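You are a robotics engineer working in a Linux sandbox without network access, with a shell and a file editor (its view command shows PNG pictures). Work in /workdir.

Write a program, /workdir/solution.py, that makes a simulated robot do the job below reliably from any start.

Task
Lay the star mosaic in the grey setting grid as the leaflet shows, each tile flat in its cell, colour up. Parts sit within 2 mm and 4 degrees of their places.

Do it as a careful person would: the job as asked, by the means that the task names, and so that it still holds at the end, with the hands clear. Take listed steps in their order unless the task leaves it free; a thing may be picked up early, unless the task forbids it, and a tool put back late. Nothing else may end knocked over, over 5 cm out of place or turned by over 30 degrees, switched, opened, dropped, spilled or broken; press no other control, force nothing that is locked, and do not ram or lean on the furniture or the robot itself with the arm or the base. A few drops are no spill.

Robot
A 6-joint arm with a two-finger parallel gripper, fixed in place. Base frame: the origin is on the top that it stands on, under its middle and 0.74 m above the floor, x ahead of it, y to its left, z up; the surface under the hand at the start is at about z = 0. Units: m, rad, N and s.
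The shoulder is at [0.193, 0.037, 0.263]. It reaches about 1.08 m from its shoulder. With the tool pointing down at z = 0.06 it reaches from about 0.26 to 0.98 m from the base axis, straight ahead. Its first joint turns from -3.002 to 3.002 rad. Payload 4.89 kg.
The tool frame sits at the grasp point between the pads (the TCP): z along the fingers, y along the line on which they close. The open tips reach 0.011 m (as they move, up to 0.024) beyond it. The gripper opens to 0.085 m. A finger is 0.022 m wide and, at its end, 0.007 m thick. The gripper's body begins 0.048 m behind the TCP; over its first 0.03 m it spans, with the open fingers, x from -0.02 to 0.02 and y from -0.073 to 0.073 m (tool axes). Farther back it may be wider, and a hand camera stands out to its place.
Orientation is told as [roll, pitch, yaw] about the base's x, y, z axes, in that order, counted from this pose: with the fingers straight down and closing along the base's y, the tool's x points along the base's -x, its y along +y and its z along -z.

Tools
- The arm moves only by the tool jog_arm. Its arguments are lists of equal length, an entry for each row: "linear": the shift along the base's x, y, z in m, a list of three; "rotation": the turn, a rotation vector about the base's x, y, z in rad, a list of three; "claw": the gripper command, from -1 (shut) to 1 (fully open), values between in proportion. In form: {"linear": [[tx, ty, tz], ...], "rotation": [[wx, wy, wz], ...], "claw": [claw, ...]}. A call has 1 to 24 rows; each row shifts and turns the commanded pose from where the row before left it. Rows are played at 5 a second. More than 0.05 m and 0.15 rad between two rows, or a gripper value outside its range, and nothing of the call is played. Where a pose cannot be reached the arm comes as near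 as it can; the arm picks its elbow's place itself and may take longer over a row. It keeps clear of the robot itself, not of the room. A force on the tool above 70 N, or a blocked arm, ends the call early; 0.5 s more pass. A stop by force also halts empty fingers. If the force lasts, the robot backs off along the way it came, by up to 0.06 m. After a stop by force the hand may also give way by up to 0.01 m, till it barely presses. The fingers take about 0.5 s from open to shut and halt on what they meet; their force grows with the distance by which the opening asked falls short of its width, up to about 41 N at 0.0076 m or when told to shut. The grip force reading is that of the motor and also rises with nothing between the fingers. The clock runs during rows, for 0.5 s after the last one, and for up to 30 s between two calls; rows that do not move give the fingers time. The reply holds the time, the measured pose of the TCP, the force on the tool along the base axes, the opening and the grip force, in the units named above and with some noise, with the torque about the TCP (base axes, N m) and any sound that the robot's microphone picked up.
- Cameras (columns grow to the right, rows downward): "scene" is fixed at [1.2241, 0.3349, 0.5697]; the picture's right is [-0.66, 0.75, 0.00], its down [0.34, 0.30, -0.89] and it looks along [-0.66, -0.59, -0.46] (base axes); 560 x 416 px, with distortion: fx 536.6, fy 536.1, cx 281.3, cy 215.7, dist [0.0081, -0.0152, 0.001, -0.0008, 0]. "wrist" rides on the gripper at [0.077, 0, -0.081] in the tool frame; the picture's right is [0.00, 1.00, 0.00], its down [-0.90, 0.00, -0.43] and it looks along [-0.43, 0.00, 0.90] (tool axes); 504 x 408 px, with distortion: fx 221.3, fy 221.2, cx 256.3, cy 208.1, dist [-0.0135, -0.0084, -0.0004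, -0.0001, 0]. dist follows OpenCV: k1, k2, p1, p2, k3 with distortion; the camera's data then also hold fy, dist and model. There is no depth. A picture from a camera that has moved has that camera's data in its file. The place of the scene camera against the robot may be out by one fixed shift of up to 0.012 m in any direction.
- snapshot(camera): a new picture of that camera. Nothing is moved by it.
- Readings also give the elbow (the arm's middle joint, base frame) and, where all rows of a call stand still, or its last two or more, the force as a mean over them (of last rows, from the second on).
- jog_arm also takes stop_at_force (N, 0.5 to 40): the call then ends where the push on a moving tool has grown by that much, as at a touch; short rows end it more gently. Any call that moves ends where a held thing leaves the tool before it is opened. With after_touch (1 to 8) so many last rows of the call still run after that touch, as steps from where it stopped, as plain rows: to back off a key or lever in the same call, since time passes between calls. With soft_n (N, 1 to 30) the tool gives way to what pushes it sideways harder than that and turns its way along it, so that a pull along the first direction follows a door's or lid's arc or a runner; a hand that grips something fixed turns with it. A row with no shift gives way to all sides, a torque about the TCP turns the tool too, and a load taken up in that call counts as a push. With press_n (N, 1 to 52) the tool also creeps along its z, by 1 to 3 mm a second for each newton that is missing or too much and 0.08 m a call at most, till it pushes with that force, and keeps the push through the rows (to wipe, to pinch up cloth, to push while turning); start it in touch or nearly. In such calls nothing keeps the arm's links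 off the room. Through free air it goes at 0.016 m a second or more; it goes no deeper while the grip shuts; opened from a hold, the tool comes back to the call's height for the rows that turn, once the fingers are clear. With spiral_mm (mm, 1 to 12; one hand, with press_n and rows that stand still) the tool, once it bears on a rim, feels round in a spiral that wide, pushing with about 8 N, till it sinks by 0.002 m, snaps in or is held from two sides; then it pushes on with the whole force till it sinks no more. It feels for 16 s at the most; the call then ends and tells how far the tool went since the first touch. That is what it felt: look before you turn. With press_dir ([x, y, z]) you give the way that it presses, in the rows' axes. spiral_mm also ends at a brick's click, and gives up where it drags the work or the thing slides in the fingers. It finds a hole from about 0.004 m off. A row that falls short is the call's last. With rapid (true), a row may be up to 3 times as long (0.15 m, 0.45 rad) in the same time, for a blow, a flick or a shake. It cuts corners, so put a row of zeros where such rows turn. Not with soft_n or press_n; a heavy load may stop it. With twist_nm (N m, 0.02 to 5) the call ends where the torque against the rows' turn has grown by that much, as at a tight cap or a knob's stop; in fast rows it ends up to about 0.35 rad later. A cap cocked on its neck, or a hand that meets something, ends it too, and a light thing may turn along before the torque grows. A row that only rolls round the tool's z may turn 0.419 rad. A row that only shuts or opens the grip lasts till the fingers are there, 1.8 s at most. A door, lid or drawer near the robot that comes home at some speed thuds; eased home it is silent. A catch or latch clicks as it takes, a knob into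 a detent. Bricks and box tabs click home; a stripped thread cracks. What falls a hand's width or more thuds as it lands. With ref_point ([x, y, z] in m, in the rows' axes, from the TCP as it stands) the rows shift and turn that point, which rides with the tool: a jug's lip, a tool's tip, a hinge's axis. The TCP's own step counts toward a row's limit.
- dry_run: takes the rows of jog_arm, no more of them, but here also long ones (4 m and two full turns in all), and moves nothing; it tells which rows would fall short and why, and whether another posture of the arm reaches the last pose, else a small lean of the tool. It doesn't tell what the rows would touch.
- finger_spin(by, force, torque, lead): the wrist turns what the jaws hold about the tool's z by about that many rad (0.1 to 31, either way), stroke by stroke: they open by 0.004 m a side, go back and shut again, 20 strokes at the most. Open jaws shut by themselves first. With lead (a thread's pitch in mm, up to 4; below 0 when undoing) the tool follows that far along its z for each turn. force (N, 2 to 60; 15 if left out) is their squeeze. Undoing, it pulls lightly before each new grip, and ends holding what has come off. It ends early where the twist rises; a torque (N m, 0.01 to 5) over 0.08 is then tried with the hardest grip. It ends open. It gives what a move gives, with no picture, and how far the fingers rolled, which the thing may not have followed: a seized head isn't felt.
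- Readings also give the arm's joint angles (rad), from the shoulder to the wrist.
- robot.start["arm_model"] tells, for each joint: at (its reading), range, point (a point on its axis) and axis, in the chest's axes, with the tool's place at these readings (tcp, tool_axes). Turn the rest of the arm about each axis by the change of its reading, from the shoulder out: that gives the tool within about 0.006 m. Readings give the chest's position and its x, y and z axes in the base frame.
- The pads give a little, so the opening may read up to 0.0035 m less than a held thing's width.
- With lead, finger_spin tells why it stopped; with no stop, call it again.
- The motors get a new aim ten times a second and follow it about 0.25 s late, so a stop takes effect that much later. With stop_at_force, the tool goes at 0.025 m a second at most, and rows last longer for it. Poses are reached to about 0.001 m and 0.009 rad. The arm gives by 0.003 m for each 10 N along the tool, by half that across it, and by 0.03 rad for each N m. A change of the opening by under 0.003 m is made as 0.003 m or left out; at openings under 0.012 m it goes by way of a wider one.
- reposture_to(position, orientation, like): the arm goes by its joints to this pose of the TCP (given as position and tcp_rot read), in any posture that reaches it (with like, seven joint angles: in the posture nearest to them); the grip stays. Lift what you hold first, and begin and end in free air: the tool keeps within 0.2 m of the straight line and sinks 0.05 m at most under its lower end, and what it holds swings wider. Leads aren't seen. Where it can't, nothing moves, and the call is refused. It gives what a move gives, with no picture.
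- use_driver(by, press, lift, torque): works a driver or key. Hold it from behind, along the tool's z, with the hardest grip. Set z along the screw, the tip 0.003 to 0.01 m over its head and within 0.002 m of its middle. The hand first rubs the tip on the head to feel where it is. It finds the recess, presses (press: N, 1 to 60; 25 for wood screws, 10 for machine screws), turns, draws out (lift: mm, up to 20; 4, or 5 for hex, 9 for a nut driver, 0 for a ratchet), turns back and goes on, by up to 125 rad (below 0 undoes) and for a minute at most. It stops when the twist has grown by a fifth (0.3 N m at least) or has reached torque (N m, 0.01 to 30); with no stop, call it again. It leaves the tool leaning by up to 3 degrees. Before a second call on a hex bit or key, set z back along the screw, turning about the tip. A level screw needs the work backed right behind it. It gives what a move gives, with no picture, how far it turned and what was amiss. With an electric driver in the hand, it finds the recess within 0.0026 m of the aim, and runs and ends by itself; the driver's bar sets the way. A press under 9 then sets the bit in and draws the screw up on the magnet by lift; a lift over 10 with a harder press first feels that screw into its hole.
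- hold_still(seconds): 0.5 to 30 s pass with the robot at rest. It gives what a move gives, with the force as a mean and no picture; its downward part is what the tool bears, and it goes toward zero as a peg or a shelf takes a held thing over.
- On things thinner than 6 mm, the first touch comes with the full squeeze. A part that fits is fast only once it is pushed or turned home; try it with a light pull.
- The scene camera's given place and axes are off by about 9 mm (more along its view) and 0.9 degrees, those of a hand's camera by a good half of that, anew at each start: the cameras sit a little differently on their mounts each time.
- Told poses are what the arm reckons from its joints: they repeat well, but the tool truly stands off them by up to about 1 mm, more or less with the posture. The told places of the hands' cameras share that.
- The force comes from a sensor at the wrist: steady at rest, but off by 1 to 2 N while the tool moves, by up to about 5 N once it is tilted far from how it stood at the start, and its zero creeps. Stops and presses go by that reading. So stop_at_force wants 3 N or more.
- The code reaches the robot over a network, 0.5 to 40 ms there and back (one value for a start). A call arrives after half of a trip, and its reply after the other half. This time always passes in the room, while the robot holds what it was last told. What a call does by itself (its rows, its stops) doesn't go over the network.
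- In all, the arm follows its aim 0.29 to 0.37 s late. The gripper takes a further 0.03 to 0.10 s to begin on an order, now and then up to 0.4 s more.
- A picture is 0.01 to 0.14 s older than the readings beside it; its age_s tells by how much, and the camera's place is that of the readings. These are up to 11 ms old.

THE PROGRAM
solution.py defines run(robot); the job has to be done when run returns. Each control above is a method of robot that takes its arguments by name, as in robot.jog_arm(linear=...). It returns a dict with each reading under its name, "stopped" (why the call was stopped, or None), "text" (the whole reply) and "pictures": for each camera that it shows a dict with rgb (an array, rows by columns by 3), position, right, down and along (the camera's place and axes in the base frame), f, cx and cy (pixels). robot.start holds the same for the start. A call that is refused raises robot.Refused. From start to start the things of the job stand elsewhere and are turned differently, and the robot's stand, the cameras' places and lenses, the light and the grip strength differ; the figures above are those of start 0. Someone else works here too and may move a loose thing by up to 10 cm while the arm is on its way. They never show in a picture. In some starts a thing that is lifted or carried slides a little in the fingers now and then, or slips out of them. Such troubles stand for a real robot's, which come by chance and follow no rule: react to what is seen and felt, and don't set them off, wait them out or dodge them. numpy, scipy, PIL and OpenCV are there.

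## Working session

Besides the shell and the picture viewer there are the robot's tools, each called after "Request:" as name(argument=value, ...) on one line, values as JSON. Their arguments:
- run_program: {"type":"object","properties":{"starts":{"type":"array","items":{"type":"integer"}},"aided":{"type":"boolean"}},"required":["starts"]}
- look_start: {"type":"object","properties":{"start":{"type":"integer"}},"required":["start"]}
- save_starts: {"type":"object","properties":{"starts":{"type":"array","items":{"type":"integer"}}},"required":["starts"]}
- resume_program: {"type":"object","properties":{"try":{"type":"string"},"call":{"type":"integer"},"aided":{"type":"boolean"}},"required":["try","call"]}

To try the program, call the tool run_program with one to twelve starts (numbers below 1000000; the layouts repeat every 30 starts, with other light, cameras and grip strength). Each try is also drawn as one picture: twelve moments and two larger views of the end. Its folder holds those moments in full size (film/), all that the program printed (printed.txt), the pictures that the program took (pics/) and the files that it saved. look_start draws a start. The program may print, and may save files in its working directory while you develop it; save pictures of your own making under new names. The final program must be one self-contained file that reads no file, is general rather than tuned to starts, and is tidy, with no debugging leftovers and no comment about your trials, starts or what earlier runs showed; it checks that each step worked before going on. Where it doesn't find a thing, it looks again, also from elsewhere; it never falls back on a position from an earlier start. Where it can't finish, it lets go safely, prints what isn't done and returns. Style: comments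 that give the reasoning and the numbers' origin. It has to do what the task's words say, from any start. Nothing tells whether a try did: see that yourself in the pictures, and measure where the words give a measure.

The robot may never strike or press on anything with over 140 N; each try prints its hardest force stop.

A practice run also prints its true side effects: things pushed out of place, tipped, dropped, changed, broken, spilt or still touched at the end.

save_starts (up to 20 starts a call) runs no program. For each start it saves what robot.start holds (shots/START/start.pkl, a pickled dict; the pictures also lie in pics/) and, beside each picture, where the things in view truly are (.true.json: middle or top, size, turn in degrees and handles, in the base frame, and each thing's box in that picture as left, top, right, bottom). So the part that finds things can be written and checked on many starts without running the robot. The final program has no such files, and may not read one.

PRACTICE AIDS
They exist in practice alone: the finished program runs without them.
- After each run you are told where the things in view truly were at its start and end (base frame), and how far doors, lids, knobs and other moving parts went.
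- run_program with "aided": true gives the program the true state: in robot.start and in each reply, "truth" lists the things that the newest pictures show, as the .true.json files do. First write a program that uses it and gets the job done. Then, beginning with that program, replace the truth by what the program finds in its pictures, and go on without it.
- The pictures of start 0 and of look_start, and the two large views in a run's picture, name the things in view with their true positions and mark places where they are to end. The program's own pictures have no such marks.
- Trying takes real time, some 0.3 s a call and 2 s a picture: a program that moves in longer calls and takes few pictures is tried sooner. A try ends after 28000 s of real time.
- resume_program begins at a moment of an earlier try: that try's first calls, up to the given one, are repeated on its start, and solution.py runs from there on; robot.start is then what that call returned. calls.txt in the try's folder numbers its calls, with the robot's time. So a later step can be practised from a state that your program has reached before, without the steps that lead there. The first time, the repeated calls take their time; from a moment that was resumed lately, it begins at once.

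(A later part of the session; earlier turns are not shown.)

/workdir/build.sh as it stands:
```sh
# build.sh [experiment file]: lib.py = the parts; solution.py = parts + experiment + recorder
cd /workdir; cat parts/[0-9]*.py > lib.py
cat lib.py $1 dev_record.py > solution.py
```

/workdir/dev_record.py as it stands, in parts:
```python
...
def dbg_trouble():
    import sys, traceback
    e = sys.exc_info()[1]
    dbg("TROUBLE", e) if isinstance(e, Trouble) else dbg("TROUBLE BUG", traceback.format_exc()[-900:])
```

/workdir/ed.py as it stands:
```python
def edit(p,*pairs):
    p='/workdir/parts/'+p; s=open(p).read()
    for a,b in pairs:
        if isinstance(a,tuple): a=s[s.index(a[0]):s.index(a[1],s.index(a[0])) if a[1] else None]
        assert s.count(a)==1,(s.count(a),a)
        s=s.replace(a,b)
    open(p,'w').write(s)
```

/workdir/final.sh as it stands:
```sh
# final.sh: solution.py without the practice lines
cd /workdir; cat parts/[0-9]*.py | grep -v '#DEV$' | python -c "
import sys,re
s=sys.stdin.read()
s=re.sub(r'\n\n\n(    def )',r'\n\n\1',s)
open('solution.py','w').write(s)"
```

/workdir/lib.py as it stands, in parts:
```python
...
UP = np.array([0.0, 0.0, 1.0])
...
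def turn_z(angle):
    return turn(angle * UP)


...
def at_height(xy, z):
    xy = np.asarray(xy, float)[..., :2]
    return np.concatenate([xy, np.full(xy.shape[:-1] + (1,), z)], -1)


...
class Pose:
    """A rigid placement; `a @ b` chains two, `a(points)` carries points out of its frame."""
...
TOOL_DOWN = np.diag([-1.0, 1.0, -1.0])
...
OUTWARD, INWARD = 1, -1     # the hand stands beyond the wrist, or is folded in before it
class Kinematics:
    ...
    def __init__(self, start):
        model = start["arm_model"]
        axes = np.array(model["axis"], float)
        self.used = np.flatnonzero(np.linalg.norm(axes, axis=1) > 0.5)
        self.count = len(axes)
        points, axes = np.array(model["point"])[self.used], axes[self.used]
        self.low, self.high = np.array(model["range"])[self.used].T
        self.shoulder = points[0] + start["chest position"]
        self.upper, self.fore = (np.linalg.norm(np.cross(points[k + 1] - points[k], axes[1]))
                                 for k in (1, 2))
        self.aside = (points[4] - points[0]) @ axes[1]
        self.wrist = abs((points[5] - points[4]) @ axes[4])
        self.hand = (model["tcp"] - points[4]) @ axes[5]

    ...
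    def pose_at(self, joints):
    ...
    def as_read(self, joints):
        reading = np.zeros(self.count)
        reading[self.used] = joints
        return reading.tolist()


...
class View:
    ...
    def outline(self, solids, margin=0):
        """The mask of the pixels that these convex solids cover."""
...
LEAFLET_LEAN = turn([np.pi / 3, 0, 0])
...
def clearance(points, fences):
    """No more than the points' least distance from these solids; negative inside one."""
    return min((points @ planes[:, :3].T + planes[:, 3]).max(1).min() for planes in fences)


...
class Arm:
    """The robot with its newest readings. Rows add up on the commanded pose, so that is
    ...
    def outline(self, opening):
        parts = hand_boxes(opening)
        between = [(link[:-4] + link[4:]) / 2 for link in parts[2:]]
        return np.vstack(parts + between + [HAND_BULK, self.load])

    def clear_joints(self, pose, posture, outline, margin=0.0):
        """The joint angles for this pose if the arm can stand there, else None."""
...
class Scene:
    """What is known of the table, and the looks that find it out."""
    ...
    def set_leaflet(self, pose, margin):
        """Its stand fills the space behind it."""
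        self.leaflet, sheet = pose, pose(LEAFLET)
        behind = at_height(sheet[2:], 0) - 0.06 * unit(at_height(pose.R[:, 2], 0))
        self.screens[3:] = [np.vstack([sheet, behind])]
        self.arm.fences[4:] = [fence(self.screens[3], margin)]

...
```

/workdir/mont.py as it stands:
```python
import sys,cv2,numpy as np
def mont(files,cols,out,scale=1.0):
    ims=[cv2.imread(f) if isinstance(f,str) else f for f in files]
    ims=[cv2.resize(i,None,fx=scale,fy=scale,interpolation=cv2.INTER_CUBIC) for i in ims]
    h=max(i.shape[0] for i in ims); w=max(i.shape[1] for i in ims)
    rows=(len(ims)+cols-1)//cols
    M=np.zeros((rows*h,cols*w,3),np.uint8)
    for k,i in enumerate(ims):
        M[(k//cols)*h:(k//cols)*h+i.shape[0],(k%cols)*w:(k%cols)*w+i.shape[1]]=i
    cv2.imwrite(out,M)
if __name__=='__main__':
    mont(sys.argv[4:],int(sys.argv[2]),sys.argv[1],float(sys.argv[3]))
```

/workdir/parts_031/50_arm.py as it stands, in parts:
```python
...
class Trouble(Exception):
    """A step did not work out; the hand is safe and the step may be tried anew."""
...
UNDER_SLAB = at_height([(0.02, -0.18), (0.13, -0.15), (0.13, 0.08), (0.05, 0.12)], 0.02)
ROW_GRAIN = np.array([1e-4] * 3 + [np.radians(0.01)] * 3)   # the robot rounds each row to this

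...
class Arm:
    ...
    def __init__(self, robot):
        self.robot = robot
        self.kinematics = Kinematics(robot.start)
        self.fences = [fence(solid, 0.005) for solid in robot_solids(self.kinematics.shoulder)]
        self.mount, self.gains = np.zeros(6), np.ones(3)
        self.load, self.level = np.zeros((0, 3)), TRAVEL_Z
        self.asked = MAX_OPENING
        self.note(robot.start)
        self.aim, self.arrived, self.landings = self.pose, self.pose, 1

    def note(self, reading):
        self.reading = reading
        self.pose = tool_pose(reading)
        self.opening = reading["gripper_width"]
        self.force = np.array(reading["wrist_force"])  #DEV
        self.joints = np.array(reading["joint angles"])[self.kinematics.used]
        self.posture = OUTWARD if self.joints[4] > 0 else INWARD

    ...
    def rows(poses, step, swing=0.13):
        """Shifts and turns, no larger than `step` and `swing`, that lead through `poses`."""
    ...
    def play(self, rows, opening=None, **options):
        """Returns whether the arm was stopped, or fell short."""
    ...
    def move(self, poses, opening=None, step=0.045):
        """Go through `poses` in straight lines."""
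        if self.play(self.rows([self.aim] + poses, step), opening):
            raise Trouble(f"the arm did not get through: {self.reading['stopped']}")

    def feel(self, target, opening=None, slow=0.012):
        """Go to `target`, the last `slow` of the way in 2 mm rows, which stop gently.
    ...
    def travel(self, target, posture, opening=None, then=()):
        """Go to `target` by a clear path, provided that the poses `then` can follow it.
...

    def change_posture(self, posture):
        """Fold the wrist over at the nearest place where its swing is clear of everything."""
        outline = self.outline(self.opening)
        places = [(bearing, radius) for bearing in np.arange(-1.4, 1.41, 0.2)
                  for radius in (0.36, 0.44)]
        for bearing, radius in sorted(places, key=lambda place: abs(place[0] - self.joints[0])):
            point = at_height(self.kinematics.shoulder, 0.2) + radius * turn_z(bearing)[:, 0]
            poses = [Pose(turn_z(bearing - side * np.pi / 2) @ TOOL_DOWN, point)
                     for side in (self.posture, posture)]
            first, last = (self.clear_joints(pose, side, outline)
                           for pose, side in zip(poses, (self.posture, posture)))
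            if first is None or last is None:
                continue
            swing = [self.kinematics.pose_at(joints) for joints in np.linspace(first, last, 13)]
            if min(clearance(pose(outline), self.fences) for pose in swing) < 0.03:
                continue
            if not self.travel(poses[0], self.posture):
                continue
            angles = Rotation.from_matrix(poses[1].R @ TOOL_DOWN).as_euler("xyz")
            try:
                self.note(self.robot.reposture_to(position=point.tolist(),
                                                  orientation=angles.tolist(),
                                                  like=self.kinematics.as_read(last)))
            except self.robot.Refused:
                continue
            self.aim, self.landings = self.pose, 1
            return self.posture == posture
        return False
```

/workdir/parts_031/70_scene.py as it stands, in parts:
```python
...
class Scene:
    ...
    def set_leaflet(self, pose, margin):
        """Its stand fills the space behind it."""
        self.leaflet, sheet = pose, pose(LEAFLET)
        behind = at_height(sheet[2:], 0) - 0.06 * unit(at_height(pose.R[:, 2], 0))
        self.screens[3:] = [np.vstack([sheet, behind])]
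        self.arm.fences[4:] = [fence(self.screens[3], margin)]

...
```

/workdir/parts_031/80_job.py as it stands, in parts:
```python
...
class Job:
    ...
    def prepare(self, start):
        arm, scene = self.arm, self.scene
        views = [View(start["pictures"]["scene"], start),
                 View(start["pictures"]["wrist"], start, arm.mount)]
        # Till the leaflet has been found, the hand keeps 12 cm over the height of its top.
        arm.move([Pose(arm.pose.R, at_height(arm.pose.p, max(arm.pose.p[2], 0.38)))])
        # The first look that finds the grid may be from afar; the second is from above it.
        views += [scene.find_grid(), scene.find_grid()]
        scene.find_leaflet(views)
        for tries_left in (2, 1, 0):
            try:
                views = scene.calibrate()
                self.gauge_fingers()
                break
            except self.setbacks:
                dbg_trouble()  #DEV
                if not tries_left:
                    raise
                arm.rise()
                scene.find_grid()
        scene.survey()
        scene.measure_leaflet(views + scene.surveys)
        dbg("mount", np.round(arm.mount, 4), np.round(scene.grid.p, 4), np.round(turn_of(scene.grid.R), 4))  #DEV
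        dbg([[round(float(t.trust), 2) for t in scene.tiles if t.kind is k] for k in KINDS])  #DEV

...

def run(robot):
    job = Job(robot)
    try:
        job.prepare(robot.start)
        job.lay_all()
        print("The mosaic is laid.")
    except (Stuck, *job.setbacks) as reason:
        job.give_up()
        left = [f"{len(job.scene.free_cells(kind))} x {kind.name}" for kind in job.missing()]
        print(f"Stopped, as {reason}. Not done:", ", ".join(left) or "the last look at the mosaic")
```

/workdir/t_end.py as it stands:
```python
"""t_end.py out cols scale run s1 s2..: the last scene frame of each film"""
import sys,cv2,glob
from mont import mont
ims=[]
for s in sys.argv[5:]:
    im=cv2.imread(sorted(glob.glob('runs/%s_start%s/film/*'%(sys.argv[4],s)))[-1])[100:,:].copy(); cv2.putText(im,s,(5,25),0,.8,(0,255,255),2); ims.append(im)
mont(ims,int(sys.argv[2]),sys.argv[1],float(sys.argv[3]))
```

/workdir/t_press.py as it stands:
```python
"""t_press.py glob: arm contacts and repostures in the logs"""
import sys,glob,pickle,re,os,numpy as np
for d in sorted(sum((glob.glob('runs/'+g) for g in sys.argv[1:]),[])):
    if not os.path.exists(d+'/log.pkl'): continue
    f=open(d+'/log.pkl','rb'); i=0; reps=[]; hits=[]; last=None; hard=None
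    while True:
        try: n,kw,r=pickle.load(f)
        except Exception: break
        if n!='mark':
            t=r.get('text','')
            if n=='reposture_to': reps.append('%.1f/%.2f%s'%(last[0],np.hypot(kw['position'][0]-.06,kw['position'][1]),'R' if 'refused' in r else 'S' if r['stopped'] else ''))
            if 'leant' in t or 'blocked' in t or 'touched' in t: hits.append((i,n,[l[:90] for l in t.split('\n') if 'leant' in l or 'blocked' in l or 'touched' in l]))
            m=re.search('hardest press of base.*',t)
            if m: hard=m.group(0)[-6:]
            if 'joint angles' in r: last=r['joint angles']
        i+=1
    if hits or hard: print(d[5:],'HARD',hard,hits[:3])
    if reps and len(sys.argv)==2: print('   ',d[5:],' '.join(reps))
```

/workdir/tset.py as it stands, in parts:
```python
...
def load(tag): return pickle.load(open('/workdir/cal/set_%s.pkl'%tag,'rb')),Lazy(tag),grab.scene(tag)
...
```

```bash
cd /workdir; sh build.sh; cat > /tmp/f.py <<'E'
import pickle,sys; sys.path.insert(0,'/workdir')
import lib; from lib import *
st=pickle.load(open('shots/3/start.pkl','rb'))
class R: start=st
arm=Arm(R); k=arm.kinematics; print(k.shoulder,k.hand,k.wrist,k.aside,k.upper,k.fore,k.low,k.high)
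sc=Scene(arm); out=arm.outline(0.085)
def links(j):
    swing,lift,bend,pitch,fold,roll=j; ahead=turn_z(swing)[:,0]
    e=k.shoulder+k.upper*(np.sin(lift)*ahead+np.cos(lift)*UP); f=e+k.fore*(np.sin(lift+bend)*ahead+np.cos(lift+bend)*UP)
    p=k.pose_at(j); return np.vstack([np.linspace(e,f,5),f+k.aside*turn_z(swing)[:,1],p.p-k.hand*p.R[:,2]])
for (x,y,a) in [(.108,-.436,90),(.4,-.54,180),(.5,-.54,180),(.5,-.44,180),(.662,-.102,-136),(.54,-.1,-90),(.52,.241,-45)]:
    sc.set_leaflet(Pose(turn_z(np.radians(a))@LEAFLET_LEAN,[x,y,0]),0.008)
    print((x,y,a))
    if a==90: print(' blocked pose: links',clearance(links([-1.791,.415,2.185,.11,.024,1.122]),arm.fences[4:]))
    for radius in (.36,.44):
        row=[]
        for bearing in np.arange(-1.4,1.41,.2):
            point=at_height(k.shoulder,.2)+radius*turn_z(bearing)[:,0]
            poses=[Pose(turn_z(bearing-s*np.pi/2)@TOOL_DOWN,point) for s in (1,-1)]
            f,l=(arm.clear_joints(p,s,out) for p,s in zip(poses,(1,-1)))
            if f is None or l is None: row.append('   --   '); continue
            js=np.linspace(f,l,13)
            ok=min(clearance(k.pose_at(j)(out),arm.fences) for j in js)>=.03
            h=min(clearance(k.pose_at(j)(out),arm.fences[4:]) for j in js); li=min(clearance(links(j),arm.fences[4:]) for j in js)
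            row.append('%2.0f/%2.0f/%2.0f'%(100*h,100*li,100*clearance(point[None],arm.fences[4:])) if ok else '   xx   ')
        print('  ',radius,' '.join(row))
E
python /tmp/f.py; timeout 500 python t_press.py '0[23]*' | cut -c1-150
```

```text
[0.06   0.     0.2629] 0.24202139999999997 0.1000669 0.1339946 0.42502725306737166 0.3919246584560094 [-2.96706 -1.65806  0.03491 -1.15192 -2.96706 -3.05433] [2.96706 1.95477 2.86234 4.76475 2.96706 3.05433]
(0.108, -0.436, 90)
 blocked pose: links 0.037802683932744274
   0.36  5/ 9/10 11/17/16 17/21/22 23/25/27 26/26/31 29/26/34 30/25/36 29/24/36 31/23/36 31/22/36    --       --       --       --    49/26/57
   0.44  6/11/12 13/19/19 21/24/26 27/29/32 32/30/36 35/30/40 36/30/42 36/31/43 35/31/42 36/31/40 41/31/47 45/30/53 52/30/59 55/30/63 56/30/65
(0.4, -0.54, 180)
   0.36 14/29/25 17/30/27 22/31/30 27/33/34 32/37/38 38/42/44 44/47/50 50/54/56 56/61/62 63/68/68    --       --       --       --    81/74/87
   0.44  7/22/18 11/23/20 16/25/24 22/28/29 29/33/34 36/39/41 43/46/48 50/54/56 58/63/64 65/71/71 73/76/77 79/81/83 83/81/88 86/81/91 87/81/94
(0.5, -0.54, 180)
   0.36 14/29/25 17/30/27 22/31/30 27/33/34 32/37/38 38/42/44 44/47/50 50/54/56 56/61/62 63/68/68    --       --       --       --    81/74/87
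   0.44  7/22/18 11/23/20 16/25/24 22/28/29 29/33/34 36/39/41 43/46/48 50/54/56 58/63/64 65/71/71 73/76/77 79/81/83 83/81/88 86/81/91 87/81/94
(0.5, -0.44, 180)
   0.36  6/20/17  9/22/18 13/22/21 18/25/25 24/28/30 30/33/35 35/39/41 42/45/47 48/53/53 54/60/59    --       --       --       --    72/66/78
   0.44    xx       xx     8/16/15 13/19/20 20/24/26 27/30/32 34/37/40 42/46/47 49/54/55 57/62/62 64/67/69 70/72/75 75/72/79 78/73/83 79/73/85
(0.662, -0.102, -136)
   0.36 17/34/35 12/30/28  8/27/21  8/25/21 10/25/21 14/26/23 18/27/26 23/30/30 29/33/35 35/38/41    --       --       --       --    65/69/70
   0.44 18/35/39 10/30/31  5/23/23    xx     3/18/14  8/19/17 13/21/20 19/24/25 25/29/31 33/36/38 40/43/45 47/52/53 55/60/61 62/67/68 70/73/74
(0.54, -0.1, -90)
   0.36 29/53/45 23/47/39 17/42/34 12/37/29  8/32/25  6/28/22  6/25/20  7/24/20  9/24/20 13/25/22    --       --       --       --    40/43/45
   0.44 27/52/44 20/44/37 13/38/30  7/31/24    xx       xx       xx       xx     4/17/13  8/18/16 13/20/19 19/23/24 25/28/30 31/35/37 39/42/44
(0.52, 0.241, -45)
   0.36 55/71/70 49/71/65 43/66/59 36/60/53 29/54/46 24/48/40 18/43/35 13/38/30 10/33/26  8/29/23    --       --       --       --    19/28/27
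   0.44 59/77/74 52/74/67 44/68/60 36/60/53 28/53/45 21/45/38 14/38/31  8/32/25  4/27/20    xx       xx       xx     7/18/15 12/20/17 17/21/21
    020_start107 -0.4/0.36 0.8/0.36 -0.8/0.36 -1.0/0.36
    020_start111 -1.6/0.36 -1.2/0.36
    020_start123 -1.4/0.36 -1.6/0.36
    020_start124 -1.2/0.36 -1.4/0.36 -0.2/0.36 0.4/0.36 -1.6/0.36 -1.8/0.36
    020_start131 -1.4/0.36 -1.8/0.36R -1.7/0.44
    020_start133 -1.4/0.36 -1.2/0.36
    020_start61 -1.2/0.36 -1.6/0.36
    020_start72 -0.4/0.36 0.8/0.36 -0.4/0.36 -1.0/0.36 -0.8/0.36R -0.7/0.44 -0.6/0.36 -1.4/0.36
    020_start74 -1.2/0.36 -1.6/0.36
    021_start107 -0.4/0.36 0.8/0.36 -0.6/0.36 -0.4/0.36 -0.2/0.36 0.0/0.36 -0.4/0.36 0.6/0.36 1.0/0.36 -0.6/0.36 -1.2/0.36 -1.2/0.36 -1.4/0.36 -1.6/0.
    021_start130 -1.2/0.36 -1.4/0.36
    021_start136 -1.8/0.36R -1.6/0.36 -1.6/0.36 -1.8/0.36 -1.6/0.36 -1.8/0.36R -1.6/0.36 -1.4/0.36
    021_start139 1.0/0.36 1.0/0.36 0.8/0.36 1.0/0.36
    021_start140 -1.8/0.36R -1.7/0.44 -1.8/0.36
    021_start143 1.0/0.36 0.8/0.36 0.8/0.36 0.4/0.36
    021_start149 -0.4/0.36 -1.8/0.36
    022_start149 -1.8/0.36 -1.8/0.36R -1.7/0.44 -0.9/0.44 -1.8/0.36R -1.7/0.44
    023_start151 -1.0/0.36 -1.8/0.36 -0.8/0.36
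    023_start153 -1.4/0.36 -1.6/0.36
    023_start154 -1.0/0.36 -1.6/0.36
    023_start161 -1.4/0.36 -1.8/0.36R -1.7/0.44
    023_start163 -1.0/0.36 -1.4/0.36
    024_start181 -1.0/0.36 -1.6/0.36
    024_start182 -0.6/0.36 0.9/0.44 -0.8/0.36 -0.6/0.36 -1.4/0.36 -0.4/0.36 -1.4/0.36
    024_start189 -0.6/0.36 1.0/0.36 -0.4/0.36 -0.6/0.36 -0.8/0.36 -1.2/0.36 -1.2/0.36 -0.4/0.36 -1.2/0.36
    024_start192 -0.4/0.36 0.9/0.44 -0.4/0.36 -1.0/0.36 -0.8/0.36 -0.6/0.36 -1.4/0.36
    024_start196 -1.4/0.36 -1.6/0.36
024_start197 HARD None [(545, 'jog_arm', ["stopped in row 12: the arm was blocked (arm near the robot's body); the commanded pose is "])]
    024_start197 -0.6/0.36 0.9/0.44 -0.8/0.36 -0.8/0.36 -0.6/0.36 0.9/0.44 -0.4/0.36 -0.4/0.36 -1.8/0.36 -1.4/0.36 -1.6/0.36 -1.0/0.36 -0.4/0.36 -0.8/
    024_start199 -1.8/0.36 -1.4/0.36
    024_start202 -0.6/0.36 -0.8/0.36
    024_start204 -0.4/0.36 -1.6/0.36
    024_start206 -1.0/0.36 -1.4/0.36 -1.2/0.36 -0.2/0.36 0.9/0.44 -1.0/0.36 -1.0/0.36 -1.6/0.36 -1.2/0.36 -1.8/0.36R -1.7/0.44 -1.8/0.36 -1.0/0.36 -1.
    024_start209 -0.4/0.36 -1.8/0.36 -1.6/0.36 -1.0/0.36
    029_start216 -1.2/0.36 -1.4/0.36
    029_start220 -1.2/0.36 -1.6/0.36
    029_start223 -1.2/0.36 -1.4/0.36
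    029_start226 -1.4/0.36 -1.6/0.36
    029_start228 -1.2/0.36 -1.2/0.36
    029_start233 -1.2/0.36 -1.8/0.36
    029_start237 -1.8/0.36 -1.6/0.36 -1.8/0.36R -1.7/0.44 -1.8/0.36R -1.7/0.44 -1.8/0.36R -1.7/0.44 -1.8/0.36 -1.8/0.36 -1.8/0.36 -1.8/0.36R -1.7/0.44
    029_start238 -0.8/0.36 -1.4/0.36
    031_start14 -1.4/0.36 -1.6/0.36
    031_start241 -1.0/0.36 -1.8/0.36
    031_start242 -0.8/0.36 0.7/0.44 -0.2/0.36 -0.6/0.36 -0.8/0.36 1.0/0.36 -0.2/0.36 -0.6/0.36 -0.6/0.36 -0.4/0.36 -0.8/0.36
    031_start244 -1.0/0.36 -1.4/0.36
    031_start249 -0.6/0.36 1.0/0.36 -0.6/0.36 -0.8/0.36 -0.8/0.36 -1.2/0.36 -0.4/0.36 -0.4/0.36 -1.2/0.36
    031_start251 -1.4/0.36 -1.8/0.36R -1.7/0.44
    031_start252 -0.6/0.36 0.9/0.44 -0.4/0.36 -1.2/0.36 -0.8/0.36 -0.6/0.36 -1.4/0.36
031_start3 HARD : 70 N [(427, 'reposture_to', ['the forearm leant on something, up to 73 N', 'stopped: the arm was blocked (forearm on something outsi
    031_start3 -1.6/0.36S
```

```bash
cd /workdir; cat > /tmp/e.py <<'E'
import sys; sys.path.insert(0,'/workdir')
from ed import edit
edit('50_arm.py',
(('''    def change_posture(self, posture):''',None),
'''    def change_posture(self, posture):
        """Fold the wrist over at the nearest place that has room for it. The robot picks its
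        own way, up to 0.2 m from that place, and the wrist stands out by 0.15 m more."""
        outline = self.outline(self.opening)

        def cost(point):
            lack = max(0, 0.35 - clearance(point[None], self.fences[LEAFLET_FENCE:]))
            return abs(self.bearing(point) - self.joints[0]) + 100 * lack

        for point in sorted(self.folding_places, key=cost):
            poses = [Pose(turn_z(self.bearing(point) - side * np.pi / 2) @ TOOL_DOWN, point)
                     for side in (self.posture, posture)]
            first, last = (self.clear_joints(pose, side, outline)
                           for pose, side in zip(poses, (self.posture, posture)))
            if first is None or last is None:
                continue
            swing = [self.kinematics.pose_at(joints) for joints in np.linspace(first, last, 13)]
            if (min(clearance(pose(outline), self.fences) for pose in swing) < 0.03
                    or not self.travel(poses[0], self.posture)):
                continue
            with contextlib.suppress(self.robot.Refused):
                if self.go_by_joints(poses[1], last):
                    return self.posture == posture
                # Something is in the way here, so the arm goes back and keeps off this place.
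                self.folding_places = [other for other in self.folding_places
                                       if np.linalg.norm(other - point) > 0.15]
                self.go_by_joints(poses[0], first)
                raise Trouble("the arm was stopped while folding its wrist")
        return False

    def go_by_joints(self, pose, joints):
        """Returns whether the arm got there."""
        angles = Rotation.from_matrix(pose.R @ TOOL_DOWN).as_euler("xyz")
        self.note(self.robot.reposture_to(position=pose.p.tolist(), orientation=angles.tolist(),
                                          like=self.kinematics.as_read(joints)))
        self.aim, self.landings = self.pose, 1
        return not self.reading["stopped"]
'''),
('''        self.mount, self.gains = np.zeros(6), np.ones(3)
''','''        # With its wrist folded inward, the upright tool gets no higher than 0.25 m.
        self.folding_places = [at_height(self.kinematics.shoulder + radius * turn_z(way)[:, 0], 0.2)
                               for way in np.arange(-1.4, 1.41, 0.2) for radius in (0.36, 0.44)]
        self.mount, self.gains = np.zeros(6), np.ones(3)
'''),
('''ROW_GRAIN =''','''LEAFLET_FENCE = 4           # among the fences, the leaflet's follows the robot's own four
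ROW_GRAIN ='''))
edit('70_scene.py',('self.arm.fences[4:]','self.arm.fences[LEAFLET_FENCE:]'))
edit('50_arm.py',
('''        def cost(point):
            lack = max(0, 0.35 - clearance(point[None], self.fences[LEAFLET_FENCE:]))
            return abs(self.bearing(point) - self.joints[0]) + 100 * lack
''','''        def cost(point):
            lack = max(0, 0.35 - clearance(point[None], self.fences[LEAFLET_FENCE:]))
            return round(abs(self.bearing(point) - self.joints[0]), 6) + 100 * lack
'''))
edit('50_arm.py',('round(abs(self.bearing(point) - self.joints[0]), 6) + 100 * lack','abs(self.bearing(point) - self.joints[0]) + 100 * lack'))
E
python /tmp/e.py; sed -n '425,430p' runs/031_start3/calls.txt; grep -n 'TROUBLE\|GONE\| at \[\|drag\|park\|push' runs/031_start14/dbg.txt | cut -c1-110 | sed -n 1,110p
```

```text
425 654.7 s jog_arm
426 658.4 s jog_arm
427 661.6 s reposture_to
428 692.9 s jog_arm
429 694.3 s jog_arm
430 695.8 s jog_arm
7:blue diamond at [ 0.771 -0.423  0.026] t=64 f0 0.70
9:TROUBLE nothing is to be felt where a face should be
10:blue diamond at [ 0.771 -0.425  0.025] t=80 f1 1.00
19:blue diamond at [ 0.699 -0.219  0.027] t=118 f0 0.65
23:  park [ 0.683 -0.105  0.016] True 3.1 tilt 15 face 0 
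24:blue diamond at [ 0.683 -0.105  0.019] t=146 f0 1.00
28:TROUBLE the arm did not get through: stopped in row 6: the held thing left the tool; the commanded pose is 
29:blue diamond at [ 0.683 -0.103  0.02 ] t=163 f0 1.00
37:blue diamond at [ 0.935 -0.365  0.017] t=191 f0 0.61
41:TROUBLE the arm did not get through: stopped in row 6: the held thing left the tool; the commanded pose is 
42:blue diamond at [ 0.931 -0.359  0.02 ] t=218 f0 1.00
48:TROUBLE the arm did not get through: stopped in row 6: the held thing left the tool; the commanded pose is 
49:blue diamond at [ 0.931 -0.359  0.02 ] t=244 f0 1.00
53:  park [ 0.782 -0.28   0.016] True 10.6 tilt 23 face 0 
54:blue diamond at [ 0.782 -0.28   0.027] t=275 f0 1.00
62:blue diamond at [ 0.759 -0.534  0.025] t=304 f0 0.54
66:  park [ 0.508 -0.43   0.016] True 3.1 tilt 15 face 0 
67:blue diamond at [ 0.508 -0.43   0.019] t=361 f0 1.00
75:yellow diamond at [ 0.8   -0.203  0.023] t=389 f0 0.66
83:yellow diamond at [ 0.944 -0.447  0.017] t=419 f0 0.65
88:  park [ 0.782 -0.305  0.016] True 9.9 tilt 38 face 0 
89:yellow diamond at [ 0.783 -0.305  0.026] t=453 f0 1.00
97:yellow diamond at [ 0.692 -0.398  0.022] t=482 f0 0.65
101:TROUBLE the arm did not get through: stopped in row 5: the held thing left the tool; the commanded pose is
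102:yellow diamond at [ 0.693 -0.395  0.02 ] t=500 f0 1.00
110:yellow diamond at [ 0.694 -0.481  0.024] t=526 f0 0.57
114:TROUBLE the arm did not get through: stopped in row 5: the held thing left the tool; the commanded pose is
115:yellow diamond at [ 0.694 -0.481  0.02 ] t=545 f0 1.00
123:white triangle at [ 0.847 -0.345  0.026] t=573 f0 0.88
136:white triangle at [ 0.936 -0.208  0.027] t=608 f0 0.72
144:white triangle at [ 0.701 -0.307  0.025] t=642 f0 0.64
152:white triangle at [ 0.948 -0.294  0.018] t=675 f0 0.64
158:  park [ 0.787 -0.306  0.016] True 9.8 tilt 0 face 0 
159:white triangle at [ 0.787 -0.306  0.026] t=708 f0 1.00
167:red square at [ 0.302 -0.285  0.02 ] t=739 f0 0.76
175:red square at [ 0.188 -0.412  0.026] t=769 f0 0.74
183:red square at [ 0.266 -0.206  0.025] t=798 f0 0.72
187:  park [ 0.433 -0.055  0.016] True 2.3 tilt 8 face 0 
188:red square at [ 0.433 -0.055  0.018] t=855 f0 1.00
193:TROUBLE the arm did not get through: stopped in row 6: the held thing left the tool; the commanded pose is
194:red square at [ 0.432 -0.054  0.02 ] t=876 f0 1.00
202:red square at [ 0.11  -0.275  0.026] t=902 f0 0.72
206:  park [ 0.408 -0.455  0.016] True -0.4 tilt 8 face 0 
207:red square at [ 0.408 -0.455  0.016] t=951 f0 1.00
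215:green bar at [ 0.239 -0.428  0.017] t=979 f0 0.73
223:green bar at [ 0.3   -0.427  0.017] t=1016 f0 0.71
227:  park [ 0.458 -0.43   0.016] True 1.9 tilt 0 face 0 
228:green bar at [ 0.458 -0.43   0.018] t=1046 f0 1.00
236:green bar at [ 0.06  -0.348  0.017] t=1073 f0 0.55
242:TROUBLE a finger met something beside the green bar
243:green bar at [ 0.059 -0.348  0.016] t=1095 f1 1.00
249:TROUBLE a finger met something beside the green bar
250:green bar at [ 0.059 -0.348  0.017] t=1114 f2 1.00
256:  drag [ -13. -159.    0.] tilt 17 touch -0.0 level 15.7 [-0.3  0.9  3.5]
257:  dragged True [ -2. -29.   2.] [-0.8 -1.8  3.9]
258:green bar at [ 0.058 -0.377  0.016] t=1137 f3 1.00
264:TROUBLE a finger met something beside the green bar
265:green bar at [ 0.058 -0.369  0.017] t=1164 f4 1.00
271:TROUBLE a finger met something beside the green bar
272:green bar at [ 0.121 -0.543  0.026] t=1187 f0 0.33
283:green bar at [ 0.057 -0.37   0.016] t=1226 f5 1.00
289:TROUBLE a finger met something beside the green bar
290:green bar at [ 0.056 -0.369  0.017] t=1248 f6 1.00
296:TROUBLE a finger met something beside the green bar
297:green bar at [ 0.057 -0.369  0.016] t=1268 f7 1.00
304:TROUBLE the arm did not get through: stopped in row 4: the held thing left the tool; the commanded pose is
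305:green bar at [ 0.112 -0.41   0.02 ] t=1293 f0 1.00
311:TROUBLE a finger met something beside the green bar
312:green bar at [ 0.048 -0.422  0.011] t=1312 f1 1.00
317:  park [ 0.428 -0.053  0.073] True -1.2 tilt 74 face 45 R
318:green bar at [ 0.464 -0.062  0.015] t=1348 f0 1.00
322:  park [ 0.434 -0.054  0.016] True 5.6 tilt 0 face 0 
323:green bar at [ 0.434 -0.054  0.022] t=1378 f0 1.00
```

```bash
cd /workdir; cat > /tmp/e.py <<'E'
import sys; sys.path.insert(0,'/workdir')
from ed import edit
edit('80_job.py',
('''            except self.setbacks:
                dbg_trouble()  #DEV
                troubled = True
''','''            except self.setbacks as reason:
                dbg_trouble()  #DEV
                print(f"Trying again, as {reason}")
                troubled = True
'''))
edit('50_arm.py',
('''        if self.play(self.rows([self.aim] + poses, step), opening):
            raise Trouble(f"the arm did not get through: {self.reading['stopped']}")
''','''        if self.play(self.rows([self.aim] + poses, step), opening):
            why = (self.reading["stopped"] or "short of its aim").split(";")[0]
            raise Trouble(f"the arm did not get through ({why})")
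'''))
E
python /tmp/e.py
python - <<'E'
import pickle
st=pickle.load(open('/workdir/shots/3/start.pkl','rb'))
open('/workdir/exp11.py','w').write('''

def run(robot):
    robot.start.setdefault("arm_model", %r)
    arm = Arm(robot)
    point = np.array([0.19044879161160247, -0.3355340709482015, 0.2])
    pose = Pose(turn_z(arm.bearing(point) - np.pi / 2) @ TOOL_DOWN, point)
    print(arm.go_by_joints(pose, np.array([-1.581, -0.185, 2.41, 2.231, 1.571, 1.185])), arm.reading["text"])
    scene = Scene(arm)
    scene.set_leaflet(Pose(turn_z(np.pi / 2) @ LEAFLET_LEAN, [.108, -.436, 0]), 0.008)
    for p in (INWARD, OUTWARD):
        print(arm.change_posture(p), np.round(arm.joints, 2), arm.reading["text"][-200:])
''' % (st['arm_model'],))
E
sh build.sh exp11.py; python -c "import solution"
```

```text
(no output)
```

Request:
resume_program(try="031_start3", call=427)

```text
start 3: the program ran to its end; ended at 678 s after 7 calls; force stops 0; side effects: none; picture: runs/032_start3/film.png
truly, at the start (base frame, m): mosaic setting grid middle [0.411, -0.444, 0.014], turned 96.0 degrees; diamond tile middle [0.275, -0.644, 0.017], turned 92.0 degrees; diamond tile middle [0.17, -0.708, 0.017], turned 87.0 degrees; diamond tile middle [0.275, -0.772, 0.017], turned 91.0 degrees; diamond tile middle [0.132, -0.845, 0.017], turned 43.0 degrees; diamond tile middle [0.187, -0.638, 0.017], turned -158.0 degrees; diamond tile middle [0.275, -0.708, 0.017], turned 87.0 degrees; diamond tile middle [0.17, -0.772, 0.017], turned 91.0 degrees; diamond tile middle [0.328, -0.891, 0.014], turned 156.0 degrees; triangle tile middle [0.376, -0.649, 0.017], turned 92.0 degrees; triangle tile middle [0.38, -0.777, 0.017], turned 62.0 degrees; triangle tile middle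 [0.396, -0.87, 0.017], turned 180.0 degrees; triangle tile middle [0.249, -0.885, 0.013], turned 94.0 degrees; square tile middle [0.345, -0.029, 0.017], turned -164.0 degrees; square tile middle [0.375, -0.127, 0.017], turned 87.0 degrees; square tile middle [0.375, -0.193, 0.017], turned 91.0 degrees
truly, at the end (base frame, m): mosaic setting grid middle [0.411, -0.444, 0.014], turned 96.0 degrees; diamond tile middle [0.373, -0.465, 0.032], turned 118.0 degrees; diamond tile middle [0.448, -0.424, 0.032], turned 118.0 degrees; diamond tile middle [0.391, -0.407, 0.032], turned 28.0 degrees; diamond tile middle [0.431, -0.482, 0.032], turned 28.0 degrees; diamond tile middle [0.452, -0.456, 0.032], turned -107.0 degrees; diamond tile middle [0.423, -0.403, 0.032], turned 163.0 degrees; diamond tile middle [0.371, -0.432, 0.032], turned 73.0 degrees; diamond tile middle [0.399, -0.484, 0.032], turned 163.0 degrees; triangle tile middle [0.405, -0.381, 0.032], turned 96.0 degrees; triangle tile middle [0.348, -0.451, 0.032], turned -174.0 degrees; triangle tile middle [0.417, -0.507, 0.032], turned -84.0 degrees; triangle tile middle [0.474, -0.437, 0.032], turned 6.0 degrees; square tile middle [0.345, -0.029, 0.017], turned -164.0 degrees; square tile middle [0.472, -0.494, 0.032], turned 95.0 degrees; square tile middle [0.461, -0.383, 0.032], turned 95.0 degrees
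True t: 664.8
position: [0.1904, -0.3359, 0.1997]
tcp_rot: [0.0, 0.002, -2.773]
wrist_force: [0.1, 0.7, -0.3]
wrist_torque: [-0.13, 0.0, -0.01]
gripper_width: 0.0079
grip_force: 0.0
joint angles: [-1.583, -0.18, 0.0, 2.407, 2.227, 1.569, 1.19]
elbow: [0.0678, 0.076, 0.6811]
the forearm leant on something, up to 33 N
chest position: [0.0, 0.0, 0.2629]
chest axes: [[1.0, 0.0, 0.0], [0.0, 1.0, 0.0], [0.0, 0.0, 1.0]]
hardest press of base, trunk or arm so far: 70 N
stops so far: 1
True [-0.91  0.45  1.67 -1.02 -1.57  1.26] .264]
elbow: [0.178, -0.141, 0.6461]
chest position: [0.0, 0.0, 0.2629]
chest axes: [[1.0, 0.0, 0.0], [0.0, 1.0, 0.0], [0.0, 0.0, 1.0]]
hardest press of base, trunk or arm so far: 70 N
stops so far: 1
True [-0.91  0.03  2.22  2.25  1.57  1.26] 62]
elbow: [0.0739, -0.0068, 0.6879]
chest position: [0.0, 0.0, 0.2629]
chest axes: [[1.0, 0.0, 0.0], [0.0, 1.0, 0.0], [0.0, 0.0, 1.0]]
hardest press of base, trunk or arm so far: 70 N
stops so far: 1
```

```bash
cd /workdir; sh final.sh; python /tmp/unused.py | grep -v shadows; awk 'length>100 {print FNR": "length}' solution.py; sh build.sh; python -c "import solution"; cp -r parts parts_033; python t_end.py v/end031.png 4 0.6 031 14 241 242 244 245 246 247 248 249 251 252
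```

```text
unused top ['run']
unused attrs set()
```

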